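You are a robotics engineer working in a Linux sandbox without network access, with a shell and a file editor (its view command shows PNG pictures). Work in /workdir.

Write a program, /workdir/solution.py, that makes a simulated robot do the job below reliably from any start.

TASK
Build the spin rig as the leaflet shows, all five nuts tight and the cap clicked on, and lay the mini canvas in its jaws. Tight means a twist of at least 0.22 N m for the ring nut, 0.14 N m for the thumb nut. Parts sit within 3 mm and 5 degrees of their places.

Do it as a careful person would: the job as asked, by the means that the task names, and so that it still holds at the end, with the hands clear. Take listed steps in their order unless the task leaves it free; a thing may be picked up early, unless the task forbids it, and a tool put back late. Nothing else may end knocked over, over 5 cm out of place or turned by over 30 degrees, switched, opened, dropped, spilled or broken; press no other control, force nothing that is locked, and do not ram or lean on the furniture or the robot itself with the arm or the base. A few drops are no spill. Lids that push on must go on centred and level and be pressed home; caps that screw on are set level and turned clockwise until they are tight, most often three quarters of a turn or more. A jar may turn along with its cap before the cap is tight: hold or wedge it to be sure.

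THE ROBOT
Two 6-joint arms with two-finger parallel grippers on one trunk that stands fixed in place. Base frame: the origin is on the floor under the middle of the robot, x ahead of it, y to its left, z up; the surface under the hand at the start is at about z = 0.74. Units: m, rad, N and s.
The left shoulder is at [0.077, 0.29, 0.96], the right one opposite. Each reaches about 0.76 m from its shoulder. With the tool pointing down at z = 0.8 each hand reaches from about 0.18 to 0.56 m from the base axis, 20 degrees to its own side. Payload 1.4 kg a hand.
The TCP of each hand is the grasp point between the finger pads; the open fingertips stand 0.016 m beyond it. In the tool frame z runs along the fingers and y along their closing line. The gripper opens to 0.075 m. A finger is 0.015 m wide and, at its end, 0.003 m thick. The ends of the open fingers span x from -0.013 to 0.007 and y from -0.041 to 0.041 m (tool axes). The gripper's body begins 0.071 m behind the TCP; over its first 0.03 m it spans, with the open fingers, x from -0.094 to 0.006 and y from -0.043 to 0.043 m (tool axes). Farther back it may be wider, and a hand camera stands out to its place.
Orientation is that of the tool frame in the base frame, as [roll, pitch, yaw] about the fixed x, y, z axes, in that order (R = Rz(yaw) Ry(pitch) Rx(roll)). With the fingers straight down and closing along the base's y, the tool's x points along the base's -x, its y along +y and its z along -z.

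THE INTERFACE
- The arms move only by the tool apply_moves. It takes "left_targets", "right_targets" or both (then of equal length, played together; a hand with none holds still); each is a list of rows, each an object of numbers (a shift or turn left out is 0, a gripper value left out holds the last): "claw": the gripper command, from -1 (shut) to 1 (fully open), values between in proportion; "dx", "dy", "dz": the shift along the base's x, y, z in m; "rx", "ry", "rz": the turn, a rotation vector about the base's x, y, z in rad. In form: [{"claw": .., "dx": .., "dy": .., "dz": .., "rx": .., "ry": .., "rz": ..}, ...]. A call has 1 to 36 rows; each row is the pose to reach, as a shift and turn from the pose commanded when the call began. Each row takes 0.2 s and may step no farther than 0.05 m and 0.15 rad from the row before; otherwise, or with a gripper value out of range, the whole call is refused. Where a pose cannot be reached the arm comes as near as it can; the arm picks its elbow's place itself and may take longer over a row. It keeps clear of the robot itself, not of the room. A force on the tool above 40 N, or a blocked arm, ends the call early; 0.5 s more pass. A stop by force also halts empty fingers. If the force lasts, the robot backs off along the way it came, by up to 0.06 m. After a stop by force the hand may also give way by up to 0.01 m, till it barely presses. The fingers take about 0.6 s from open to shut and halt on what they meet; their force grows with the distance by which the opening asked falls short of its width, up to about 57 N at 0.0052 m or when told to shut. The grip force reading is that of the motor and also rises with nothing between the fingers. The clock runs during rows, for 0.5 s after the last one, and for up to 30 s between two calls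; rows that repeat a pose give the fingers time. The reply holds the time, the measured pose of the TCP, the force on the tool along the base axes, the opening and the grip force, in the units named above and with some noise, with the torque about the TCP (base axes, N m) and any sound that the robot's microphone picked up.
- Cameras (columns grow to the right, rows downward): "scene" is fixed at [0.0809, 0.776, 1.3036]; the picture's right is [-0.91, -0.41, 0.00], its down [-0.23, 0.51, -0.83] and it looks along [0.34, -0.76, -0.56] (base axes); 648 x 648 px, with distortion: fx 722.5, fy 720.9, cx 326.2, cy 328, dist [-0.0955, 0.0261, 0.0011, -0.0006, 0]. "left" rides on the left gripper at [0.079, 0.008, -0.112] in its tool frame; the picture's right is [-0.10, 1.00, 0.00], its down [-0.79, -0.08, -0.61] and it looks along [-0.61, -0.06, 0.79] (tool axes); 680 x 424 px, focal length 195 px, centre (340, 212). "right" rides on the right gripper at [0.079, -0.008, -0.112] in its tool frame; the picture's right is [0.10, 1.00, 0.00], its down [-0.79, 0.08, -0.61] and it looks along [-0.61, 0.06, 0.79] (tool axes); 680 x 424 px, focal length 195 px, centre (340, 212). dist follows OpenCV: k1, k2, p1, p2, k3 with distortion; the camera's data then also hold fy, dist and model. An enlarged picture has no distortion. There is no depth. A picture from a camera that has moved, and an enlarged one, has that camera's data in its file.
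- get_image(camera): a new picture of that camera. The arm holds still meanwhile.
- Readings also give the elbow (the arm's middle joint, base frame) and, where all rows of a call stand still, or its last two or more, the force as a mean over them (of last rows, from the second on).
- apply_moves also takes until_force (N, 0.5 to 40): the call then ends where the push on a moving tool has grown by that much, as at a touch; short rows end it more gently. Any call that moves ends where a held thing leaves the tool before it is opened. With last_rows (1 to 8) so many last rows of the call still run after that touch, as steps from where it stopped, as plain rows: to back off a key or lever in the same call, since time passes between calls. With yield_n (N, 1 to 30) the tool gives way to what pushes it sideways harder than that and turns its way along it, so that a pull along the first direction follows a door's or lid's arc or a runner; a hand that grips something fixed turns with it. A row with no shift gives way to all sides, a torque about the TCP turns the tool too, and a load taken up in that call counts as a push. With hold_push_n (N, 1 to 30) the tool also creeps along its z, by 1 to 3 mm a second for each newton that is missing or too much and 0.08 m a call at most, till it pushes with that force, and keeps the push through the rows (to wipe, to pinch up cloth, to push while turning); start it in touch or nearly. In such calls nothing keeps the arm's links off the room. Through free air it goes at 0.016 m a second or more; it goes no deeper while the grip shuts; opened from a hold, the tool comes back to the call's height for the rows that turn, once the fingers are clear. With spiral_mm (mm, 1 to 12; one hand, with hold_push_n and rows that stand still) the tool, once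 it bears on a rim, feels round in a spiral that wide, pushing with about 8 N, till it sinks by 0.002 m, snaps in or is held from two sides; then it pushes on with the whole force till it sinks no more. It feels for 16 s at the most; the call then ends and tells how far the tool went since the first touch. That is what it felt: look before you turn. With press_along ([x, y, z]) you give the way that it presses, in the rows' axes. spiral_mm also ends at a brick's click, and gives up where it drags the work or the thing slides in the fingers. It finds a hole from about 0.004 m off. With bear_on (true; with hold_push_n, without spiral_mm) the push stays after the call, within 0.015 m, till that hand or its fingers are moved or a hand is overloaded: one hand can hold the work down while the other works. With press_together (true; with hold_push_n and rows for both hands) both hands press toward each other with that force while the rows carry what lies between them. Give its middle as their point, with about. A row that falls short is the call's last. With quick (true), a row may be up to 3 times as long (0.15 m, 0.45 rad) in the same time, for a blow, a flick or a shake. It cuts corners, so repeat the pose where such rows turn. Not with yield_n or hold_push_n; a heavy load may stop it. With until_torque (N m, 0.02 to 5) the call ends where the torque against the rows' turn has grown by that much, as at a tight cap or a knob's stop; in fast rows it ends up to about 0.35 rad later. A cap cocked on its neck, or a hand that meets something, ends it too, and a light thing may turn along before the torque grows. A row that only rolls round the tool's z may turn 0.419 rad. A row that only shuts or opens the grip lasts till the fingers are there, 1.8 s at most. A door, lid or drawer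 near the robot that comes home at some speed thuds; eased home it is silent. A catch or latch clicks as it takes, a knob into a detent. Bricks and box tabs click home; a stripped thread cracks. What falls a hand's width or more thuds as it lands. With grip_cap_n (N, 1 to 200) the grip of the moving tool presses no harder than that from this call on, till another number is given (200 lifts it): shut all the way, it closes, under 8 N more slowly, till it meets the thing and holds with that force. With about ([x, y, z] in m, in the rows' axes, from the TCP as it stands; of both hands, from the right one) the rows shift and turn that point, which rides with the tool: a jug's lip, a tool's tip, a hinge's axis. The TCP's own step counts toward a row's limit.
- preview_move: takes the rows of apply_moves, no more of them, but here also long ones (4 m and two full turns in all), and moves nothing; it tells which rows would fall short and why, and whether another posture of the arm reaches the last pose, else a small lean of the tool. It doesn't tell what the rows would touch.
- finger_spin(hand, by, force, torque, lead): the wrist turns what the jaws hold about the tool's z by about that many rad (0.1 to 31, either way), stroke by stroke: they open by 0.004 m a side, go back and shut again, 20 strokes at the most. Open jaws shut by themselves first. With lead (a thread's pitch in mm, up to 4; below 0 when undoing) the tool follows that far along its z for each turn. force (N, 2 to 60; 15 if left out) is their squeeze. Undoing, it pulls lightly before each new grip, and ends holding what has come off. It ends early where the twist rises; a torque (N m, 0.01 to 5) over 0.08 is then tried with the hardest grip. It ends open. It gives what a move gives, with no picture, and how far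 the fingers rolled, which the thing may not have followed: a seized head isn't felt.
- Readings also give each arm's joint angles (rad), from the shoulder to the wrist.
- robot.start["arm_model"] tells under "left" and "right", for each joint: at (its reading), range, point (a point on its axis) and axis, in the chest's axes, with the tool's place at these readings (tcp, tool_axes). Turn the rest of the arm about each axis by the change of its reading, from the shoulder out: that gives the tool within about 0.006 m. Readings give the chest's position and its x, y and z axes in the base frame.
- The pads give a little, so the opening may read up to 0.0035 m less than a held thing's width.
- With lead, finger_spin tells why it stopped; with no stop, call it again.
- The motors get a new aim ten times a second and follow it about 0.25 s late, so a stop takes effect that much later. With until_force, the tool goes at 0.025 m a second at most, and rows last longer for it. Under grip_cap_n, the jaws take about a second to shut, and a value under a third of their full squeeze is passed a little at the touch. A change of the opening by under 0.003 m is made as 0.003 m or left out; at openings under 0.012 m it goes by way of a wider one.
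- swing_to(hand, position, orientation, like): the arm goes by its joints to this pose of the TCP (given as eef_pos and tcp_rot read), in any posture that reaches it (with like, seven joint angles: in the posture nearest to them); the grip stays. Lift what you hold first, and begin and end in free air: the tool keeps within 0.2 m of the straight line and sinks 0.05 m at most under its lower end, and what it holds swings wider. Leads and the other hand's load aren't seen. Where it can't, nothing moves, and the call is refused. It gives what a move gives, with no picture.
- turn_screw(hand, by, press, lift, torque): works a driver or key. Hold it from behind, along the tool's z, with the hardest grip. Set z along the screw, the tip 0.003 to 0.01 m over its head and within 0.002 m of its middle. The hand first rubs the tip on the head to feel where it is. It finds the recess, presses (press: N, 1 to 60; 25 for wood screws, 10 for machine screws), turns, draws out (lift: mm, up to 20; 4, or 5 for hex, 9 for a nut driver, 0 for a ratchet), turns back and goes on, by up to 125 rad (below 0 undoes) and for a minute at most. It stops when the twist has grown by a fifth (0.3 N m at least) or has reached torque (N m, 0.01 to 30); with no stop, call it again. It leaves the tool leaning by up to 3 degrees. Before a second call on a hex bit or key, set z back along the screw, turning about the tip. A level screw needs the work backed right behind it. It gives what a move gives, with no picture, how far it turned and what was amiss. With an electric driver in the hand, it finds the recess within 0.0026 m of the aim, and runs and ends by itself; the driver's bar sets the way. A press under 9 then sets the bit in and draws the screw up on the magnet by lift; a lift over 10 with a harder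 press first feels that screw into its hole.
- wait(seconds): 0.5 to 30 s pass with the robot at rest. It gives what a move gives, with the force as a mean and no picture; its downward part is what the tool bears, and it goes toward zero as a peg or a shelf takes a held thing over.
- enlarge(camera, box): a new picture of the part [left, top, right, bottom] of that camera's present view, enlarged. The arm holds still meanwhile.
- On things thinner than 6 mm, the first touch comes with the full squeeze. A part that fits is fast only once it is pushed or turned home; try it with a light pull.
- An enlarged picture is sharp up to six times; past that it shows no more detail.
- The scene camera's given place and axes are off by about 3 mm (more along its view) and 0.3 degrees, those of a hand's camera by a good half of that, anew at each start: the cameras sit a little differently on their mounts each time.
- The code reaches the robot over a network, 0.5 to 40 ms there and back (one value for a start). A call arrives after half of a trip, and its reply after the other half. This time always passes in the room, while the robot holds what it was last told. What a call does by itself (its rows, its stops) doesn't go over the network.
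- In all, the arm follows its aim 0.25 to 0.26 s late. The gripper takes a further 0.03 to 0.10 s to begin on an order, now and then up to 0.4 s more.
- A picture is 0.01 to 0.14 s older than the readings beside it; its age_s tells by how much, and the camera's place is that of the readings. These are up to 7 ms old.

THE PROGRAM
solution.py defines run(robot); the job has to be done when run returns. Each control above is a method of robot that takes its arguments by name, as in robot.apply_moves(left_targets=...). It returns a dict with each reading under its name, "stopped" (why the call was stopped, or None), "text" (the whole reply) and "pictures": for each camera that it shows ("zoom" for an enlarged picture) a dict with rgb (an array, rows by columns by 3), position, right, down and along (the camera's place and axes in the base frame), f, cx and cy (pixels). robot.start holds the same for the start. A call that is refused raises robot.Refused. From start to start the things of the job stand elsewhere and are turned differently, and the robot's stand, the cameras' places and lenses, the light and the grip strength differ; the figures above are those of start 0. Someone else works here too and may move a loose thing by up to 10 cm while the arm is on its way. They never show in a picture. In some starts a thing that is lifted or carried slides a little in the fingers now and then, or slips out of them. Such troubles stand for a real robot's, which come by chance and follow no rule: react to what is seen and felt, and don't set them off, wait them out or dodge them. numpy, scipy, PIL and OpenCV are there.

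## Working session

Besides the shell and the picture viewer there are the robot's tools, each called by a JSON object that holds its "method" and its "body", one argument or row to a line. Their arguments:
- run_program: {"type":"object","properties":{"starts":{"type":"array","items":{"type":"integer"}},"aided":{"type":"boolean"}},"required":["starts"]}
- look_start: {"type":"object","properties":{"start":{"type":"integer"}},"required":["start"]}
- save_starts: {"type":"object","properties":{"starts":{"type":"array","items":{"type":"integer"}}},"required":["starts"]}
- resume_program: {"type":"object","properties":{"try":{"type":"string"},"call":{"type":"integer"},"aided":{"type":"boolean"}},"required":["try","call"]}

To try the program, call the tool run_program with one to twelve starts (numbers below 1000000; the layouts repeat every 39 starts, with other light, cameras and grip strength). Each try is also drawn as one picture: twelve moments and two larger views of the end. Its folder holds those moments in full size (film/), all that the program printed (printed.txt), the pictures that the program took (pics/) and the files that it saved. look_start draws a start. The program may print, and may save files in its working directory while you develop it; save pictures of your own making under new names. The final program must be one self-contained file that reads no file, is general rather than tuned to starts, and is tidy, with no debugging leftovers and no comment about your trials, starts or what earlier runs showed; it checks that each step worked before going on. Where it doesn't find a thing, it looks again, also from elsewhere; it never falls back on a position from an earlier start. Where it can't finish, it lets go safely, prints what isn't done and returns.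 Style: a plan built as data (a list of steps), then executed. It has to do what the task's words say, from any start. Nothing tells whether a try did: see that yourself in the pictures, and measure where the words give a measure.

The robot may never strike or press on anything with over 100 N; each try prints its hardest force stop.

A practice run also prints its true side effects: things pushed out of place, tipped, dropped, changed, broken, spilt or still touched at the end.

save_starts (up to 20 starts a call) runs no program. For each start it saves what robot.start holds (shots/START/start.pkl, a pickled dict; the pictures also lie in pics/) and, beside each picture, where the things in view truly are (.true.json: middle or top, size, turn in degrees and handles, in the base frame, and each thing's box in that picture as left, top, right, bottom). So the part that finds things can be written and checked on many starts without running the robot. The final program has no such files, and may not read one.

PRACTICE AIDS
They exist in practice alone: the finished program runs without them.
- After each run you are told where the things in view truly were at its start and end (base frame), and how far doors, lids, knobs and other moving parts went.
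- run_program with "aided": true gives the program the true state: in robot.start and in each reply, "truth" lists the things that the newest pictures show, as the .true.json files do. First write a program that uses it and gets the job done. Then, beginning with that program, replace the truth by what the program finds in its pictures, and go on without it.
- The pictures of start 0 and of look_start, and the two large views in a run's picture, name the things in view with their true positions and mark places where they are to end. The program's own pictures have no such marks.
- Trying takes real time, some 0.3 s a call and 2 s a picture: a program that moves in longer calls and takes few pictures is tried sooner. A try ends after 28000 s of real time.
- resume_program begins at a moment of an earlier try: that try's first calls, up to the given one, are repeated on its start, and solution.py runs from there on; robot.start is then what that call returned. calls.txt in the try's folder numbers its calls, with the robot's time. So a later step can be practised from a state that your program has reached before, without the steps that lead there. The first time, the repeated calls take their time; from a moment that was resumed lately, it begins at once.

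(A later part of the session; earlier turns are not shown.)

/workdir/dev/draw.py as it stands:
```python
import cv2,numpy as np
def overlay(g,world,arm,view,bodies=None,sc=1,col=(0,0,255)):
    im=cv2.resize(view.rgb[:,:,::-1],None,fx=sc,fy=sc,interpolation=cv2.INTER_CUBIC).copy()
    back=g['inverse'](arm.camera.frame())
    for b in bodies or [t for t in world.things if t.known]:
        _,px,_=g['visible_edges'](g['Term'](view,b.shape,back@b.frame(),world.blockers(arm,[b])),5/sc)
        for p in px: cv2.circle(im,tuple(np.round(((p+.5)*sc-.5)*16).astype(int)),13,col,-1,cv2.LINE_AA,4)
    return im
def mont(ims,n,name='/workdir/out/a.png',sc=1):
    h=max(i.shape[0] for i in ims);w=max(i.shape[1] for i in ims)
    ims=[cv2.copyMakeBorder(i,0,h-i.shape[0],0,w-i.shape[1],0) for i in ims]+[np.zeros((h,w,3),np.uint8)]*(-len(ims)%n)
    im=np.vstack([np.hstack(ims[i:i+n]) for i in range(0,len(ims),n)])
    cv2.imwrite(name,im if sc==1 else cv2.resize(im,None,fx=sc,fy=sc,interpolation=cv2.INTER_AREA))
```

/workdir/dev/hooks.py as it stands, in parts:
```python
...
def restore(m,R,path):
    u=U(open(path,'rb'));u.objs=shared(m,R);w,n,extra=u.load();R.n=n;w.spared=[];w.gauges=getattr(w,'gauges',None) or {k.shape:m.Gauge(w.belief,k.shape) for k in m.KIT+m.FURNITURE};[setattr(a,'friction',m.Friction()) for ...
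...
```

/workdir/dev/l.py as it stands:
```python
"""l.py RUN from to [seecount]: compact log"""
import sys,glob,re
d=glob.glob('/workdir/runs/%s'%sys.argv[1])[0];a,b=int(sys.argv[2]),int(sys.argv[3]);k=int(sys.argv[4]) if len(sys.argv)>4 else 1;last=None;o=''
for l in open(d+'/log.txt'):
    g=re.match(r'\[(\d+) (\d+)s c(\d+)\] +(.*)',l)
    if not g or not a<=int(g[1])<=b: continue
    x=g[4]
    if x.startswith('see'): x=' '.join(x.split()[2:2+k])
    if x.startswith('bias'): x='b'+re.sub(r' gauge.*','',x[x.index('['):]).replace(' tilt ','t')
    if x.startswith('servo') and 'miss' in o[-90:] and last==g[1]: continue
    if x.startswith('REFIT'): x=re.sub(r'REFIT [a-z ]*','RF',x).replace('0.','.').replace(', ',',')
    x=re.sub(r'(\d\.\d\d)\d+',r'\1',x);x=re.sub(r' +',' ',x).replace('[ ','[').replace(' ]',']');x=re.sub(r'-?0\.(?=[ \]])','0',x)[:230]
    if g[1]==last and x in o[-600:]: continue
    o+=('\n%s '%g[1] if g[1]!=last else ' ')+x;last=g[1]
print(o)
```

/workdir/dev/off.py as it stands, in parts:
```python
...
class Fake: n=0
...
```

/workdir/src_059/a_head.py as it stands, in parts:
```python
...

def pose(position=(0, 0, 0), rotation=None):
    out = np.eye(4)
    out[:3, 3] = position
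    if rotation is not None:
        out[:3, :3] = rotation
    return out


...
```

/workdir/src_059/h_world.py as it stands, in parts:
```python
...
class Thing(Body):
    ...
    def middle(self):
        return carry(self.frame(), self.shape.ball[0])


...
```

View /workdir/out/a.png

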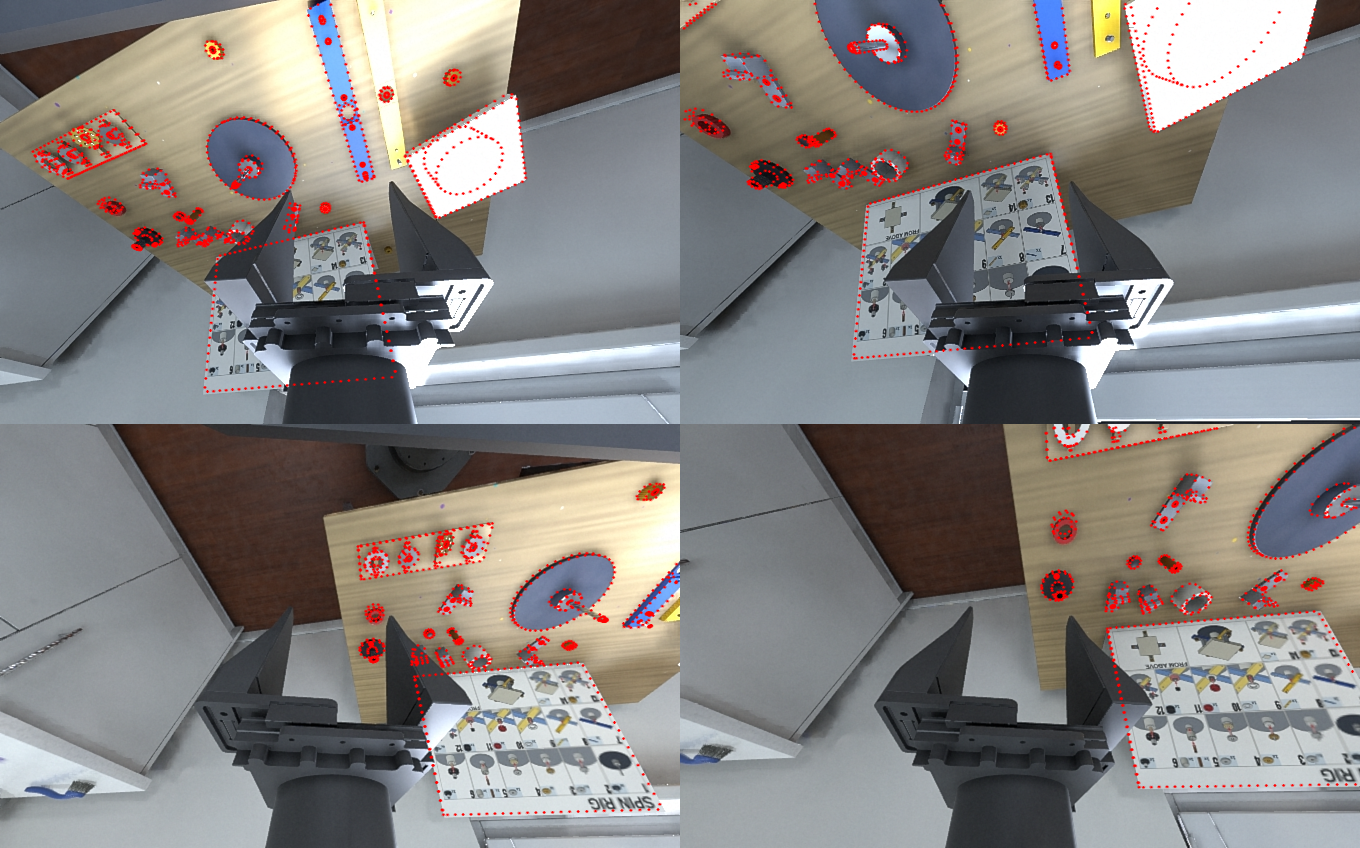

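```bash
cd /workdir; cat dev/ov.py; cat dev/off.py; python dev/ov.py 059_start9 980 981
```

```text
import sys,glob,cv2; sys.path.insert(0,'/workdir/dev')
from draw import mont
d=glob.glob('/workdir/runs/%s*'%sys.argv[1])[0];fs=sorted(glob.glob(d+'/ov/*.jpg'))
sel=[d+'/ov/%04d.jpg'%int(x) for x in sys.argv[2:]] or fs[-4:]
ims=[cv2.imread(f) for f in sel];mont(ims,1 if ims[0].shape[1]>900 else 2,sc=1 if len(ims)<=4 else .75)
"""offline: restore a checkpoint without a robot"""
import sys,glob; sys.path.insert(0,'/workdir/dev')
import hooks,lib
m=hooks.module();globals().update({k:v for k,v in m.__dict__.items() if not k.startswith('__')})
m.LOG=print
class Fake: n=0
def state(path): return hooks.restore(m,Fake(),glob.glob('/workdir/runs/'+path)[0])
def pic(path): return View.of(lib.loadpic(glob.glob('/workdir/runs/'+path)[0]))
def why(w,arm,tool,opening,solids=None):
    """limiting factor of one hand pose"""
    q=arm.joints_for(tool)[None];o=[]
    if arm.leeway(q)[0]<.03: mo=q[0]-arm.errors[OFFSET];return 'j%d'%(1+np.minimum(mo-JOINT_LOW,JOINT_HIGH-mo).argmin())
    names={id(k.shape):k.name for k in KIT+FURNITURE};solids=solids or obstacles(w,arm)
    for n,mv in zip('fore wrist palm cam fing root fing root'.split(),hand_movers(link_frames(arm.side,q),arm.tool_at(q),opening)):
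        if room([mv],TRUNK[1:])[0]<=0: o.append(n+'-floor')
        o+=[n+'-'+names.get(id(s[0]),'robot') for s in solids if room([mv],[s],False)[0]<=0]
    return o[0] if o else ('ok' if hand_room(arm,q,opening,solids)[0]>0 else 'read-trunk')
def plan_view(w,extra=(),sc=900):
    im=np.full((int(.85*sc),int(1.3*sc),3),255,np.uint8)
    def dots(P,c):
        for p in P: cv2.circle(im,(int((.7-p[1])*sc),int((.9-p[0])*sc)),1,c,-1)
    dots(PLATFORM.skin(.02),(160,160,160))
    for i,t in enumerate(w.things):
        if t.known: dots(carry(t.frame(),t.shape.skin(.012 if t.kind is STAND else .004)),{'yellow':(0,180,220),'blue':(220,60,0),'red':(0,0,220),'dark':(40,40,40),'white':(200,200,150)}.get(t.kind.colour,(130,130,130)))
    for shape,fr in extra: dots(carry(fr,shape.skin(.012)),(0,160,0))
    return im
```

View /workdir/out/a.png

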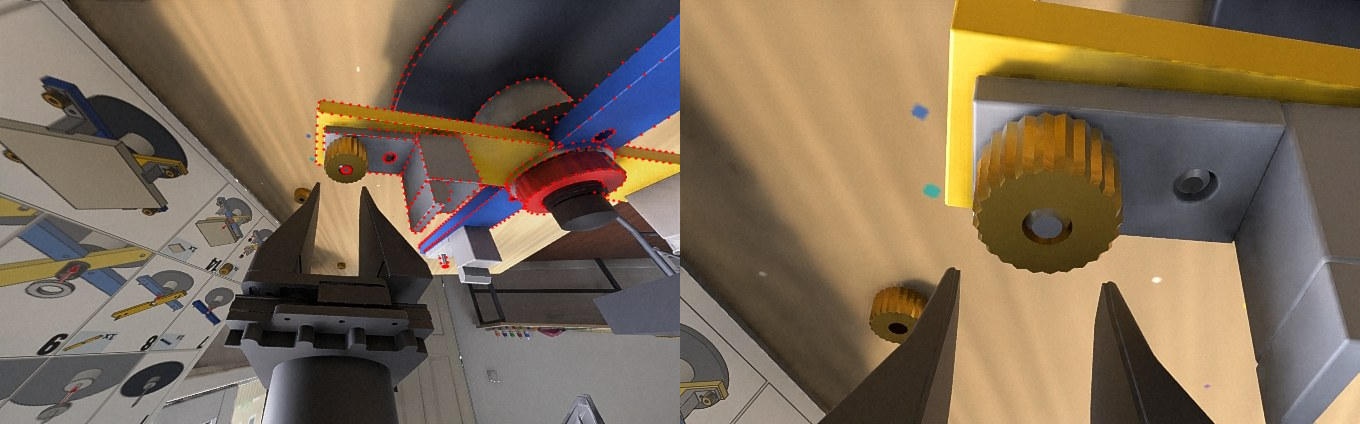

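```bash
cd /workdir; cat > dev/hist.py <<'E'
"""hist.py RUN kind: believed places of a kind over the checkpoints"""
import sys,re;sys.path.insert(0,'/workdir/dev')
from off import *
last=None
for f in sorted(glob.glob('/workdir/runs/%s/state_*.pkl'%sys.argv[1]),key=lambda f:int(re.search(r'_(\d+)\.pkl',f)[1])):
    w,i=hooks.restore(m,Fake(),f)
    ts=[t for t in w.things if sys.argv[2] in t.kind.name]
    cur=np.array([t.middle() for t in ts]),[(t.known,t.fitted,t.tight) for t in ts]
    if last is None or np.abs(cur[0]-last[0]).max()>0.004 or cur[1]!=last[1]:
        print(f.split('_')[-1][:-4],'s%s'%i,' '.join('%s%s%s%s%s'%((t.middle()*1000).round().astype(int),'' if t.known else '?','F'*t.fitted,'T'*bool(t.tight),'H'*isinstance(t.parent,Arm)) for t in ts))
    last=cur
E
python dev/hist.py 059_start9 thumb; python dev/l.py 059_start9 800 850 4| cut -c1-200
```

```text
0 s0 [0 0 6]? [0 0 6]? [0 0 6]? [0 0 6]?
28 s2 [647 204 745] [381  39 746] [506 301 745] [525 -79 746]
682 s18 [647 204 745] [381  40 746] [368  26 822]F [525 -80 745]
829 s19 [648 204 745] [381  40 746] [343  18 816]FT [525 -80 745]
854 s19 [648 204 745] [ 292 -132  821]F [343  18 816]FT [525 -80 745]
978 s20 [648 204 745] [ 490 -142  815]FT [ 336 -181  815]FT [525 -80 745]

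800 brisk 143 Tz 0.09 h 1.6 [5.5 5.2 -2.5] w 18.7
803 jaw:0.77/290:2.2 bar:0.95/132:1.5 bar:0.96/55:1.6 nut:0.90/60:3.0 servo [-2.5 -1. -0.5] tilt 1.9
805 jaw:0.72/304:0.7 bar:0.96/133:0.5 bar:0.97/61:0.5 nut:0.93/60:0.8 servo [0.1 -0.4 0.3] tilt 0.1
806 shut 18.7 of 19.6
807 stroke 140 of 141 Tz 0.15 0.12 h 1.2 total 2181
810 jaw:0.76/282:3.1 bar:0.95/139:1.7 bar:1.00/61:1.7 nut:0.86/57:4.1 servo [-5.4 -0.6 -0.7] tilt 2.3
812 jaw:0.76/288:0.7 bar:0.96/134:0.5 bar:0.95/63:0.5 nut:0.95/58:0.7 servo [-0.6 1.3 0.2] tilt 0.1
813 shut 18.4 of 19.6
814 ! apply_moves {'until_torque': 0.1} stopped in row 5 (right hand): the torque grew by the amount asked; the commanded pose is now the measured one stroke 12 of 140 Tz -0.11 0.12 h 0.9 total 2195
826 twist [0.0, 0.0, 0.07, 0.12, 0.18, 0.15, 0.17, 0.17, 0.26, 0.26, 0.23, 0.28, 0.3]
829 bar:1.00/96:1.2 jaw:0.90/150:12.1 nut:0.88/43:14.3 base:1.00/24:1.3 TIGHT 6.45 0.35 STEP 19 screw on (thumb nut) direct 1.03 0.0 approach thumb nut right cost 1.04 1
833 bar:0.97/160:1.3 bar:0.95/165:1.4 base:0.91/44:1.0 hub:0.85/40:1.5
834 nut:0.00/0:0.0
837 nut:0.00/0:0.0 servo [-0.7 0.2 0.4] tilt 0.2
839 nut:0.00/0:0.0 servo [-0.1 1.1 0.5] tilt 0.3
840 shut 18.7 of 19.6
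842 nut:0.96/92:1.5 in hand [1.9 0.1 -1.3 -0.5 0.7 0.1] place cost 0.25
844 bar:0.86/71:0.5 base:0.96/71:0.5 board:0.85/110:0.3 bar:0.88/43:0.6
845 nut:0.97/63:0.6 bar:0.95/142:0.4 base:0.89/109:0.2 bar:0.99/104:0.2 miss [-2.2 -0.5 25.5 0.1 -0.1 -0.3] b[-21. -10.6 17.5]t0
847 nut:1.00/61:0.5 bar:0.96/134:1.0 base:0.92/106:1.1 bar:0.89/74:1.0 miss [0 0 14.1 0 0 -0.1] b[-18.7 -10.3 5.8]t0
848 sank 6.9 [-0.3 -0.5 7.4 -0.2 0.3 -0.2]
849 nut:1.00/59:0.4 bar:0.97/122:0.5 base:0.90/103:0.4 bar:1.00/55:0.5 miss [-0.8 -0.4 7.1 0.1 0.4 -0.1] b[-19.3 -10.7 -0.8]t0
850 sank 4.4 [-1.8 -0.1 5. -0.1 0.4 0.1]
```

```bash
cd /workdir; for s in 10 17 18 39; do echo == $s; python dev/hist.py 059_start$s thumb | cut -c1-130; done; echo; python dev/hist.py 059_start11 ring;  python dev/hist.py 059_start11 thumb
```

```text
== 10
0 s0 [0 0 6]? [0 0 6]? [0 0 6]? [0 0 6]?
66 s2 [294 495 746] [342 486 746] [177 320 746] [0 0 6]?
967 s18 [442 144 820]F [345 486 745] [175 320 746] [0 0 6]?
1086 s19 [437 160 815]FT [345 486 745] [175 320 746] [0 0 6]?
1111 s19 [437 159 814]FT [368  13 821]F [175 320 746] [0 0 6]?
1202 s20 [440 149 815]FT [357  11 815]FT [175 320 746] [0 0 6]?
1230 s20 [439 153 814]FT [361  12 815]FT [301 229 821]F [0 0 6]?
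1360 s21 [297  12 814]FT [222 155 814]FT [437  85 814]FT [0 0 6]?
1387 s21 [298  12 815]FT [223 156 815]FT [438  85 813]FT [ 262 -118  749]?
1449 s21 [298  12 815]FT [223 156 815]FT [437  85 814]FT [254  77 749]?
1511 s21 [298  12 815]FT [223 156 815]FT [437  85 814]FT [ 261 -111  749]?
1537 s21 [297  12 815]FT [223 156 815]FT [437  85 814]FT [260 -68 749]?
1599 s21 [297  12 815]FT [223 156 815]FT [437  85 814]FT [254  78 749]?
== 17
0 s0 [0 0 6]? [0 0 6]? [0 0 6]? [0 0 6]?
64 s2 [385 398 746] [398 353 746] [503 337 746] [0 0 6]?
844 s18 [385 398 746] [359  99 821]F [503 337 746] [0 0 6]?
1019 s19 [385 398 746] [465 143 815]FT [503 337 746] [0 0 6]?
1046 s19 [339  48 821]F [465 143 815]FT [503 337 746] [0 0 6]?
1244 s20 [348  81 816]FT [499 133 815]FT [503 337 746] [0 0 6]?
1285 s20 [347  78 815]FT [496 134 815]FT [406 -73 822]F [0 0 6]?
1475 s21 [380 119 816]FT [538 102 815]FT [363 -41 815]FT [0 0 6]?
1502 s21 [380 119 816]FT [538 102 815]FT [363 -42 815]FT [588 461 749]?
1590 s21 [380 119 815]FT [538 103 815]FT [364 -42 815]FT [595 459 749]?
1704 s22 [380 120 815]FT [538 103 815]FT [364 -42 815]FT [584 461 749]?
== 18
0 s0 [0 0 6]? [0 0 6]? [0 0 6]? [0 0 6]?
30 s2 [599 517 746] [277  42 745] [407 242 746] [525 169 746]
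797 s18 [599 517 746] [278  42 745] [399 219 821]F [526 169 745]
977 s19 [599 517 746] [278  42 746] [481 206 815]FT [526 169 745]
1004 s19 [599 517 746] [278  42 746] [481 207 815]FT [325 164 821]F
1126 s20 [599 517 746] [278  42 746] [317 146 815]FT [391   1 816]FT
1153 s20 [599 517 746] [460 217 821]F [318 147 815]FT [390   1 816]FT
1308 s21 [599 517 746]? [471 213 815]FT [322 158 815]FT [380   5 816]FT
== 39
0 s0 [0 0 6]? [0 0 6]? [0 0 6]? [0 0 6]?
26 s2 [484 396 746] [282 372 746] [340 345 746] [177  11 746]
271 s9 [482 396 746] [282 371 746] [339 342 745] [351 224 746]
704 s18 [482 395 746] [282 371 746] [254 -11 822]F [351 224 746]
752 s18 [483 395 746] [283 371 746] [260 -20 822]F [351 224 746]
758 s18 [483 395 746] [283 371 746] [265 -27 821]? [351 224 746]
781 s18 [483 395 746] [283 371 746] [265 -27 821]? [264 -27 821]F
913 s18 [482 396 746] [282 371 746] [265 -27 821]? [296 141 818]F
1022 s19 [482 396 746] [282 371 746] [265 -27 821]? [451  97 814]FT
1048 s19 [252 -11 822]F [282 371 746] [265 -27 821]? [451  97 814]FT
1208 s20 [251  -8 817]FT [282 371 746] [265 -27 821]? [451  97 814]FT
1233 s20 [251  -9 817]FT [299 145 821]F [265 -27 821]? [452  97 814]FT
1414 s21 [286 136 816]FT [444 109 815]FT [265 -27 821]? [417 -48 815]FT
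1477 s21 [286 136 817]FT [444 110 815]FT [ 187 -318  749]? [418 -48 814]FT
1539 s21 [286 136 816]FT [444 109 814]FT [269  26 749]? [418 -48 815]FT
1601 s21 [286 136 816]FT [444 109 814]FT [267  33 749]? [418 -48 815]FT
1663 s21 [286 136 816]FT [444 109 814]FT [ 186 -313  746]? [418 -48 815]FT
1725 s21 [286 136 816]FT [444 109 814]FT [266  34 749]? [418 -48 815]FT
1787 s22 [286 136 816]FT [444 109 814]FT [ 187 -318  749]? [418 -48 814]FT

0 s0 [0 0 6]? [0 0 2]? [0 0 2]?
48 s2 [ 764 -257  746] [ 321 -140  756] [ 340 -237  753]
88 s3 [ 764 -257  746] [431 127 772]F [ 340 -237  753]
163 s5 [ 763 -257  746] [431 127 772]F [431 127 784]F
448 s12 [ 764 -256  746]? [431 127 773]F [431 127 783]F
0 s0 [0 0 6]? [0 0 6]? [0 0 6]? [0 0 6]?
48 s2 [466 496 746] [333 412 746] [310 458 746] [709 429 745]
```

```bash
cd /workdir; cat > dev/rep.py <<'E'
import pickle,numpy as np
def load(run):
    f=open('/workdir/runs/%s/replies.pkl'%run,'rb');o=[]
    try:
        while 1:
            x=pickle.load(f)
            if isinstance(x[2],dict): o.append(x)
    except EOFError:pass
    return [None]+o
def truth(r):
    t=r.get('truth') or []
    return t['things'] if isinstance(t,dict) else t
E
cat > /tmp/a.py <<'E'
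import sys;sys.path.insert(0,'dev')
from rep import *
for s in (10,17,18,11):
    o=load('059_start%d'%s);seen=[]
    for i,x in enumerate(o[1:]):
        for t in truth(x[2]):
            if 'thumb' in t['name'] and t['centre'][2]<0.8 and all(np.linalg.norm(np.array(t['centre'])-p)>0.01 for p in seen): seen.append(np.array(t['centre']));print(s,i+1,t['centre'],t.get('tilt'))
    print({t['name']:(t['centre'],t.get('size'),t.get('yaw')) for x in o[1:60] for t in truth(x[2]) if 'canvas' == t['name'][-6:] or 'block' in t['name'] or 'stand' in t['name'] or 'leaf' in t['name']})
E
python /tmp/a.py; ls runs/059_start10/film | head -20
```

```text
{'mini canvas': ([0.566, 0.441, 0.795], [0.15, 0.15, 0.016], -61.0)}
{'mini canvas': ([0.594, 0.366, 0.795], [0.15, 0.15, 0.016], -94.0)}
18 286 [0.404, 0.238, 0.745] 0
18 286 [0.275, 0.039, 0.745] 0
18 294 [0.594, 0.514, 0.745] 0
{'mini canvas': ([0.586, 0.413, 0.795], [0.15, 0.15, 0.016], -84.0)}
{'mini canvas': ([0.573, 0.433, 0.795], [0.15, 0.15, 0.016], -81.0)}
00_0s.png
01_90s.png
02_174s.png
03_307s.png
04_484s.png
05_738s.png
06_1015s.png
07_1393s.png
08_1715s.png
09_2112s.png
10_2472s.png
11_2980s.png
```

```bash
cd /workdir; python - <<'E'
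import cv2,numpy as np
a=[cv2.imread('runs/059_start%d/film.png'%s) for s in (10,17)];print(a[0].shape)
h=a[0].shape[0];o=np.vstack([x[int(h*0.6):] for x in a]);print(o.shape);cv2.imwrite('out/a.png',o)
E
```

```text
(1000, 1280, 3)
(800, 1280, 3)
```

View /workdir/out/a.png

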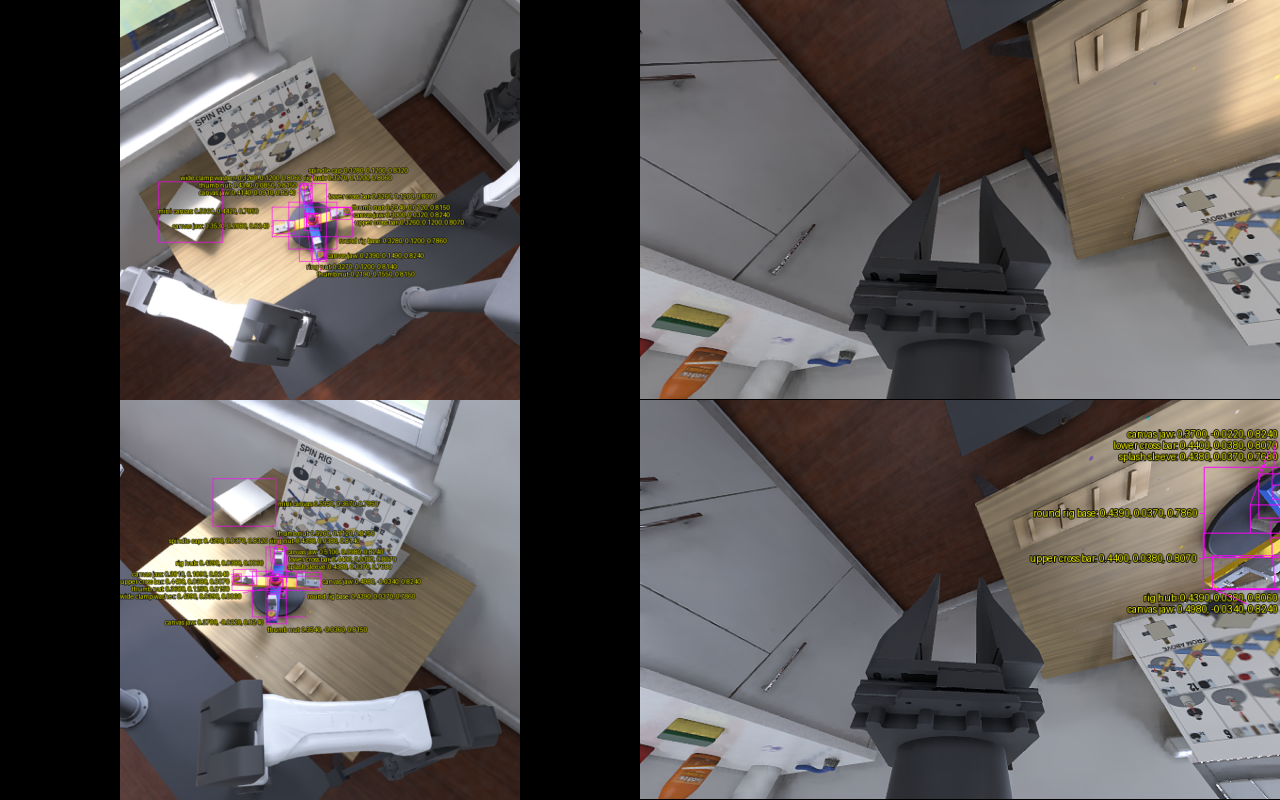

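```bash
cd /workdir; cat dev/lib.py | head -40; cat > dev/around.py <<'E'
"""around.py RUN x y z radius from to [max]: crops of all hand pictures that show a point"""
import sys,glob,json,re;sys.path.insert(0,'/workdir/dev')
import numpy as np,cv2
from draw import mont
run=sys.argv[1];p=np.array([float(v) for v in sys.argv[2:5]]);r=float(sys.argv[5]);a,b=int(sys.argv[6]),int(sys.argv[7]);ims=[]
for f in sorted(glob.glob('/workdir/runs/%s/pics/*.png'%run)+glob.glob('/workdir/runs/%s/pics/*.jpg'%run),key=lambda f:int(f.split('/')[-1].split('_')[0])):
    n=int(f.split('/')[-1].split('_')[0])
    if not a<=n<=b: continue
    j=json.load(open(f[:-4]+'.json'));d=p-j['position'];z=d@j['along']
    if z<.03: continue
    im=cv2.imread(f);u,v=j['cx']+j['f']*(d@j['right'])/z,j['cy']+j['f']*(d@j['down'])/z;h=j['f']*r/z
    if not(0<u<im.shape[1] and 0<v<im.shape[0]): continue
    s=130/h;c=cv2.warpAffine(im,np.array([[s,0,130-s*u],[0,s,130-s*v]]),(260,260),flags=cv2.INTER_CUBIC)
    cv2.putText(c,f.split('/')[-1][:-4],(2,14),0,.5,(0,0,255),1);ims.append(c)
mont(ims[:int(sys.argv[8]) if len(sys.argv)>8 else 15],5)
E
ls runs/059_start10/pics | head -8; python dev/around.py 059_start10 .566 .441 .77 .16 0 40
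```

```text
import glob,os,pickle,json,sys,time
def load(upto='z'):
    g={}
    for f in sorted(glob.glob('/workdir/src/*.py')):
        if os.path.basename(f)[0]<=upto: exec(compile(open(f).read(),f,'exec'),g)
    return g
def loadpic(path):
    import cv2
    c=json.load(open(path[:-4]+'.json'));c['rgb']=cv2.imread(path)[:,:,::-1].copy();return c
def picfile(run,call):
    d=glob.glob('/workdir/runs/%s'%run)[0]
    cs=[int(l.split()[0]) for l in open(d+'/calls.txt') if l.split()[-1] in('enlarge','get_image')]
    fs=sorted((f for f in glob.glob(d+'/pics/*.png') if int(os.path.basename(f).split('_')[0])),key=lambda f:int(os.path.basename(f).split('_')[0]))
    return fs[len(fs)-len(cs)+cs.index(int(call))]
000_left.json
000_left.png
000_right.json
000_right.png
000_scene.json
000_scene.png
001_zoom.json
001_zoom.png
```

View /workdir/out/a.png

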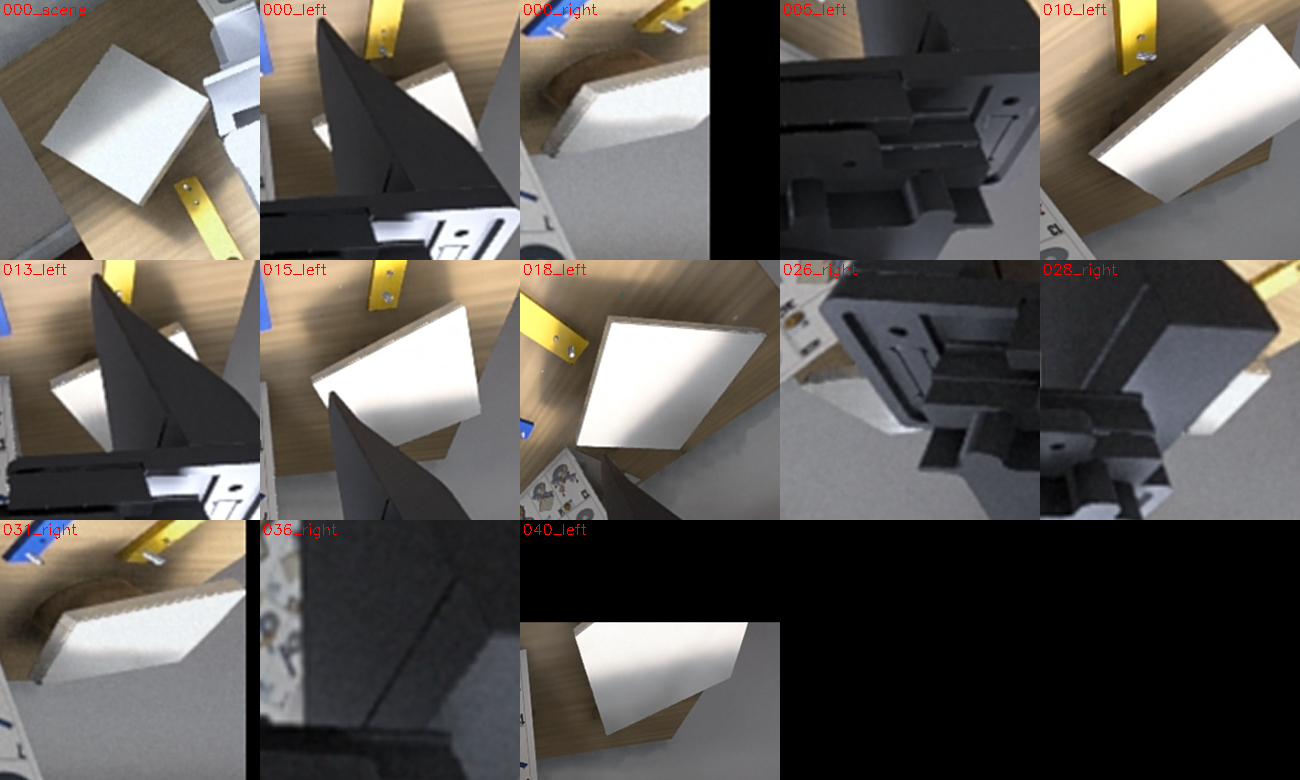

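```bash
cd /workdir; sed -i 's/;ims.append(c)/;ims.append((255*(c\/255.)**.6).astype(np.uint8))/' dev/around.py; python dev/around.py 059_start10 .566 .441 .76 .14 41 66 10; cp out/a.png out/b.png;  python dev/around.py 059_start17 .594 .40 .76 .14 0 66 15; python - <<'E'
import cv2,numpy as np
a,b=cv2.imread('/workdir/out/a.png'),cv2.imread('/workdir/out/b.png');print(a.shape,b.shape)
b=np.pad(b,((0,0),(0,a.shape[1]-b.shape[1]),(0,0)));cv2.imwrite('/workdir/out/a.png',np.vstack([b,a]))
E
```

```text
(780, 1300, 3) (520, 1300, 3)
```

View /workdir/out/a.png

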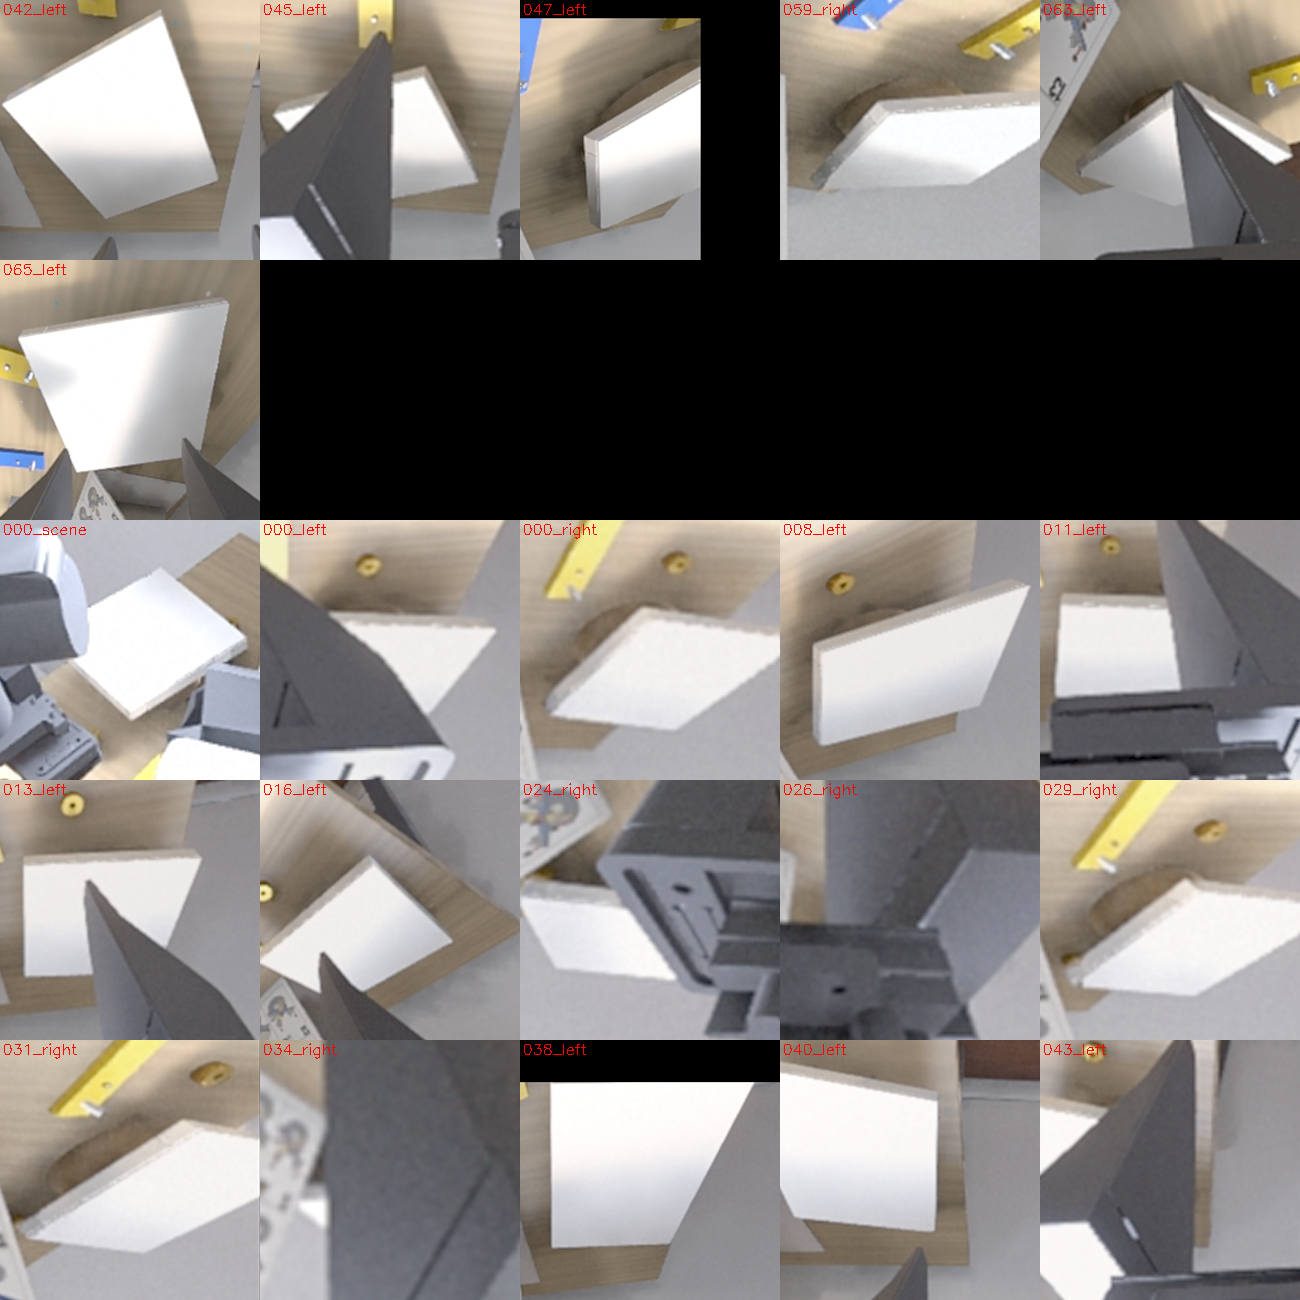

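```bash
cd /workdir; grep -rl "drying" runs/*/printed.txt runs/*/log.txt shots/*/pics/*.json start0 2>/dev/null | head -5; cat dev/mklay.py; cat src/i_find.py
```

```text
"""layouts for dry runs: from surveys (mklay.py replay RUN | state RUN)"""
import sys; sys.path.insert(0,'/workdir/dev')
from replay import *
import pickle
P='/workdir/out/layouts.pkl'
def get(d):
    w=replay(d)[0] if sys.argv[1]=='replay' else state(d.split('/')[-1]+'/state_%s.pkl'%at_step(d,1))[0]
    return int(d.split('start')[1])%39,[(t.kind.name,t.frame() if t.known else None) for t in w.things]
if __name__=='__main__':
    from multiprocessing import Pool
    L=pickle.load(open(P,'rb')) if os.path.exists(P) else {}
    L.update(Pool(2).map(get,glob.glob('/workdir/runs/%s*'%sys.argv[2])));pickle.dump(L,open(P,'wb'));print(sorted(L))
# ---------------------------------------------------------------- finding things anywhere on the table

WHOLE_TABLE = ((0.08, -0.66), (0.98, 0.72))
Guess = namedtuple('Guess', 'merit kind frame')


class Shot:
    """A picture with the pose of its camera and what stood in its way."""

    def __init__(self, world, arm, view):
        self.arm, self.stance, self.view, self.camera = arm, arm.stance(), view, arm.camera.frame()
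        self.blockers = world.blockers(arm, [world.one(BOARD)])

    @cached_property
    def open_sight(self):
        """For each pixel, whether it can show the table."""
        rows, columns = np.mgrid[2:self.view.height:4, 2:self.view.width:4]
        rays = self.view.rays(np.c_[columns.ravel(), rows.ravel()])
        depth = (self.camera[2, 3] - TABLE_Z) / np.maximum(-rays @ self.camera[2, :3], 0.1)
        free = unhidden(rays * 0.9 * depth[:, None], [item for item in self.blockers if item[0].ball[1] > 0.02])
        free = cv2.erode(free.reshape(rows.shape).astype(np.uint8), np.ones((3, 3), np.uint8), borderValue=0)
        return cv2.resize(free.astype(np.float32), (self.view.width, self.view.height))


class Sweep:
    """Lays pictures onto level planes over the table and slides the outlines of shapes across the edges there."""

    def __init__(self, shots, cell, area=WHOLE_TABLE):
        self.shots, self.cell, self.corner = shots, cell, np.array(area[0])
        self.grid = np.stack(np.meshgrid(*[np.arange(a, b, cell) for a, b in zip(*area)], indexing='ij'), axis=-1)
        self.planes, self.responses = {}, {}

    def plane(self, height):
        """The edges at a height above the table, as the cosine and sine of twice their direction."""
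        if height not in self.planes:
            total, weights = np.zeros(self.grid.shape, np.float32), np.full(self.grid.shape[:2], 0.1, np.float32)
            points = np.dstack([self.grid, np.full(self.grid.shape[:2], TABLE_Z + height)]).astype(np.float32)
            for shot in self.shots:
                back, rise = inverse(shot.camera).astype(np.float32), shot.camera[2, 3] - TABLE_Z - height
                seen = points @ back[:3, :3].T + back[:3, 3]
                view = shot.view.level(int(np.log2(max(self.cell * shot.view.focal / max(rise, 0.05), 1))))
                grain = seen[..., 2] / shot.view.focal * np.sqrt(np.sqrt(np.einsum('ijk,ijk->ij', seen, seen)) / max(rise, 0.01))
                weight = sample(shot.open_sight, shot.view.project(seen)) * (seen[..., 2] > 0.03) / (1 + (grain / self.cell) ** 4)
                flat = sample(view.tone, view.project(seen))
                along_x, along_y = cv2.Sobel(flat, -1, 0, 1, scale=1 / 8), cv2.Sobel(flat, -1, 1, 0, scale=1 / 8)
                xx, yy, xy = (np.einsum('ijk,ijk->ij', a, b) for a, b in ((along_x, along_x), (along_y, along_y), (along_x, along_y)))
                share = weight / (xx + yy + 7.0 ** 2)
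                total += np.dstack([(xx - yy) * share, 2 * xy * share])
                weights += weight
            self.planes[height] = total / weights[..., None]
        return self.planes[height]

    def response(self, shape, frame):
        """How well the level edges of a shape, standing so over the origin, are met at each place."""
        eye = carry(inverse(frame), (0, 0, 0.6))
        points, ways = shape.edges(eye, self.cell)
        keep = ~shape.hides(eye, points, -0.15 * MM) & (np.abs(ways @ frame[2, :3]) < 0.6)
        points, ways = carry(frame, points[keep]), ways[keep] @ frame[:3, :3].T
        double = 2 * np.arctan2(ways[:, 0], -ways[:, 1])
        heights = np.round(points[:, 2] / (2 * self.cell)) * 2 * self.cell
        half = int(np.abs(points[:, :2]).max() / self.cell) + 1
        cells = np.round(points[:, :2] / self.cell).astype(int) + half
        total = np.zeros(self.grid.shape[:2], np.float32)
        for height in np.unique(heights):
            for channel, part in enumerate((np.cos(double), np.sin(double))):
                kernel = np.zeros((2 * half + 1,) * 2, np.float32)
                np.add.at(kernel, tuple(cells[heights == height].T), part[heights == height] / len(points))
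                total += cv2.filter2D(self.plane(round(height, 4))[..., channel], -1, kernel, borderType=cv2.BORDER_CONSTANT)
        return total

    def vacant(self, things):
        """Which cells are under none of these things."""
        points = np.dstack([self.grid, np.full(self.grid.shape[:2], TABLE_Z)]).reshape(-1, 3)
        free = np.ones(len(points), bool)
        for thing in things:
            if not thing.fitted:
                near = np.linalg.norm(points - thing.middle(), axis=1) < thing.shape.ball[1] + 0.06
                level = points[near] + (thing.frame()[2, 3] + 0.003 - TABLE_Z) * UP
                free[near] &= thing.shape.distance(carry(inverse(thing.frame()), level)) > 0.004
        return free.reshape(self.grid.shape[:2])

    def best_responses(self, kind, rest):
        """For each cell the best response of a thing that lies in this way, and the turn that gives it."""
        key = kind, rest.tobytes()
        if key not in self.responses:
            span = kind.period if abs(rest[2, 2]) > 0.99 else 2 * np.pi
            notch = (2 if kind.large and kind is not STAND else 3.5) * self.cell / kind.shape.ball[1]
            yaws = np.linspace(0, span, max(int(span / notch), 1), endpoint=False)
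            best, best_yaw = np.full(self.grid.shape[:2], -1, np.float32), np.zeros(self.grid.shape[:2], np.float32)
            for yaw in yaws[np.cos(yaws) > 0.8] if kind is STAND else yaws:
                response = self.response(kind.shape, upright(0, 0, 0, yaw) @ rest)
                best_yaw[response > best] = yaw
                best = np.maximum(best, response)
            self.responses[key] = best, best_yaw
        return self.responses[key]

    def guesses(self, kind, rest, count, vacant):
        """The likeliest places of a thing that lies on the table in this way."""
        best, best_yaw = self.best_responses(kind, rest)
        if kind is STAND:
            vacant = vacant & (self.grid[..., 0] > 0.45) & (np.abs(self.grid[..., 1]) < 0.33)
        else:
            vacant = vacant & (np.linalg.norm(np.abs(self.grid) - SHOULDERS['left'][:2], axis=2) < 0.77)
        found, best = [], best * vacant
        for _ in range(count):
            cell = np.unravel_index(best.argmax(), best.shape)
            found.append(Guess(best[cell], kind, upright(*self.grid[cell], TABLE_Z, best_yaw[cell]) @ rest))
            best[np.sum((self.grid - self.grid[cell]) ** 2, axis=2) < min(0.8 * kind.shape.ball[1], 0.04) ** 2] = -1
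        return [guess for guess in found if guess.merit > 0.06]


def tint(shots, shape, frame):
    """The colour of a thing against the table round it: its red, its blue and its brightness, as logarithms."""
    skin = shape.skin(max(shape.ball[1] / 12, 1.5 * MM))
    angles, radii = np.linspace(0, 2 * np.pi, 48), shape.ball[1] + np.tile((0.015, 0.015, 0.09), 16)
    around = carry(frame, shape.ball[0]) * (1, 1, 0) + np.c_[radii * np.cos(angles), radii * np.sin(angles), np.full(48, TABLE_Z)]
    tints = []
    for shot in shots:
        back = inverse(shot.camera)
        colours = []
        for seen, own in ((carry(back @ frame, skin), -0.3 * MM), (carry(back, around), 0)):
            seen = seen[shot.view.holds(shot.view.project(seen)) & (seen[:, 2] > 0.03)]
            seen = seen[unhidden(seen, [(shape, back @ frame, own)] + shot.blockers)]
            if len(seen) > 5:
                logs = np.log(sample(shot.view.rgb, shot.view.project(seen)[None])[0] + 10.0)
                colours.append(np.median(np.c_[logs[:, 0] - logs[:, 1], logs[:, 2] - logs[:, 1], logs[:, 1]], axis=0))
        if len(colours) == 2:
            tints.append(colours[0] - colours[1])
    return np.median(tints, axis=0) if tints else np.zeros(3)


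def polish(shots, guess, sigma, rng):
    """Fits a guess to the pictures that show it best: its pose, the share of its edges that are met, and those pictures."""
    shape, sights = guess.kind.shape, []
    for shot in shots:
        frame = inverse(shot.camera) @ guess.frame
        if frame[2, 3] > 0.05 and (shape.ball[1] > 0.1 or shot.view.holds(shot.view.project(frame[:3, 3]))):
            term = Term(shot.view, shape, frame, [item for item in shot.blockers if may_cover(shape, frame, *item[:2])])
            sights.append((len(visible_edges(term)[0]), term, shot))
    sights = [sight for sight in sorted(sights, key=lambda sight: -sight[0])[:3] if sight[0] >= 14]
    if not sights:
        return guess.frame, 0.0, []
    _, terms, shots = zip(*sights)
    slopes = np.vstack([block_diag(shot.camera[:3, :3].T, shot.camera[:3, :3].T) for shot in shots])
    cov = slopes * sigma ** 2 @ slopes.T + np.diag(np.tile(doubts(0.9, 0.9, 0.15, 0.15) ** 2, len(terms)))
    start = None
    if shape.ball[1] > 0.07 or sigma[3] > 5 * DEG:
        start = cov[:, :6] @ np.linalg.solve(cov[:6, :6], search_edges(terms[0], cov[:6, :6], rng, 400))
    fit = fit_edges(terms, cov, ((0, 4), (0, 3), (0, 2), (0, 2)), start)
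    change = sigma ** 2 * (slopes.T @ np.linalg.solve(cov, fit.steps.ravel()))
    return nudged(guess.frame, change), fit.support @ fit.counts / max(fit.counts.sum(), 1), shots


def colour_misfit(colour, tints):
    """How badly the tints of a thing go with the colour that it should have."""
    red, blue, bright = tints
    excess = {'any': [0], 'grey': [0.08 - blue, red - 0.05], 'white': [0.03 - blue, -0.5 * bright],
              'dark': [0.5 * (bright + 0.35), -blue, red - 0.15], 'blue': [0.25 - blue], 'red': [0.3 - red, -0.3 - blue],
              'yellow': [blue + 0.1, red - 0.35, 0.3 * (-0.7 - bright)], 'bronze': [0.08 - red, blue + 0.03, red - 0.5]}[colour]
    return 1.5 * np.sum(np.maximum(excess, 0))


def overlap(a, frame_a, b, frame_b, floor=0.0):
    """Whether two shapes cannot both be there, on a floor that is this high above the table."""
    if length(carry(frame_a, a.ball[0]) - carry(frame_b, b.ball[0])) > a.ball[1] + b.ball[1]:
        return False
    if a.ball[1] > b.ball[1]:
        return overlap(b, frame_b, a, frame_a, floor)
    points = carry(frame_a, a.skin(0.004))
    shadow = points * (1, 1, 0) + (TABLE_Z + floor + 0.003) * UP
    return any(np.mean(b.distance(carry(inverse(frame_b), spots)) < 0.001) > 0.25 for spots in (points, shadow))


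def candidates(sweep, kind, rests, vacant, rng):
    """Guesses of where things of a kind lie, each fitted to the pictures and rated anew."""
    for rest in rests:
        for guess in sweep.guesses(kind, rest, kind.count + 6, vacant):
            starts, sigma = [guess.frame], kind.doubts_at(guess.frame, 5)
            if kind is STAND:
                starts, sigma = [guess.frame @ pose((0, y, 0)) for y in (-0.1, 0, 0.1)], np.array([0.012, 0.04, 0, 0, 0, 0.05])
            elif kind in BARS:
                starts = [guess.frame @ pose((x, 0, 0)) for x in (-0.025, -0.012, 0, 0.012, 0.025)]
            for start in starts:
                frame, support, shots = polish(sweep.shots, guess._replace(frame=start), sigma, rng)
                yield Guess(support + 0.4 * guess.merit - colour_misfit(kind.colour, tint(shots, kind.shape, frame)), kind, frame)


def share_out(things, guesses, least):
    """Gives things one place each, so that the merits of their guesses add up to the most."""
    places = []
    for guess in sorted(guesses, key=lambda guess: -guess.merit):
        rivals = next((rivals for rivals in places if overlap(guess.kind.shape, guess.frame, rivals[0].kind.shape, rivals[0].frame)), None)
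        if rivals:
            rivals.append(guess)
        else:
            places.append([guess])
    offers = [[next((guess for guess in rivals if guess.kind is thing.kind), Guess(least, None, None)) for rivals in places] for thing in things]
    merits = np.reshape([guess.merit for row in offers for guess in row], (len(things), len(places)))
    for row, column in zip(*linear_sum_assignment(merits, maximize=True)):
        if offers[row][column].kind:
            things[row].found(offers[row][column].frame)


def census(world, shots, wanted, least, area=WHOLE_TABLE, fallen=False):
    """Looks in the shots for the wanted things, the large ones first, and takes the likeliest places for theirs.

    Fallen things may lie on their sides, and on the plate of the base.
    """
    def is_free(guess):
        return not any(overlap(guess.kind.shape, guess.frame, other.shape, other.frame(), fallen * other.fitted * PLATE_TOP * MM) for other in there)
    for cell, large in ((0.006, True), (0.002, False)):
        sweep, guesses = Sweep(shots, cell, area), True
        on_plate = np.abs(np.linalg.norm(sweep.grid - world.one(BASE).frame()[:2, 3], axis=2) - 0.054) < 0.028
        while guesses:
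            missing = [thing for thing in wanted if not thing.known and thing.kind.large == large]
            there = [thing for thing in world.things if thing.known and thing.kind is not BOARD]
            vacant, guesses = sweep.vacant(there), []
            for kind in dict.fromkeys(thing.kind for thing in missing):
                guesses += candidates(sweep, kind, kind.usual + kind.fallen * fallen, vacant, world.rng)
                if fallen and not large:
                    guesses += candidates(sweep, kind, kind.on_plate, vacant & on_plate, world.rng)
            guesses = [guess for guess in guesses if guess.merit > least and is_free(guess)]
            share_out(missing, guesses, least)


def find_supports(world, shots):
    """Finds the board by the washers that lie on it, and takes the riser to be under the canvas."""
    board, riser, canvas = world.one(BOARD), world.one(RISER), world.one(CANVAS)
    if canvas.known and not riser.known:
        riser.found(upright(*canvas.frame()[:2, 3]))
    places = np.array([thing.middle()[:2] for thing in world.things if thing.known and thing.kind.on_rib(thing.frame())])
    if not board.known and len(places):
        sweep = Sweep(shots, 0.003, (places.min(axis=0) - 0.2, places.max(axis=0) + 0.2))
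        near = np.linalg.norm(sweep.grid - np.median(places, axis=0), axis=2) < 0.09

        def rating(guess):
            on_board = carry(inverse(guess.frame), np.c_[places, np.zeros(len(places))])
            return guess.merit + 0.2 * np.sum((np.abs(on_board[:, :1] - RIBS * MM).min(axis=1) < 0.014) & (np.abs(on_board[:, 1]) < 0.025))
        board.found(max(candidates(sweep, BOARD, BOARD.usual, near, world.rng), key=rating).frame)
```

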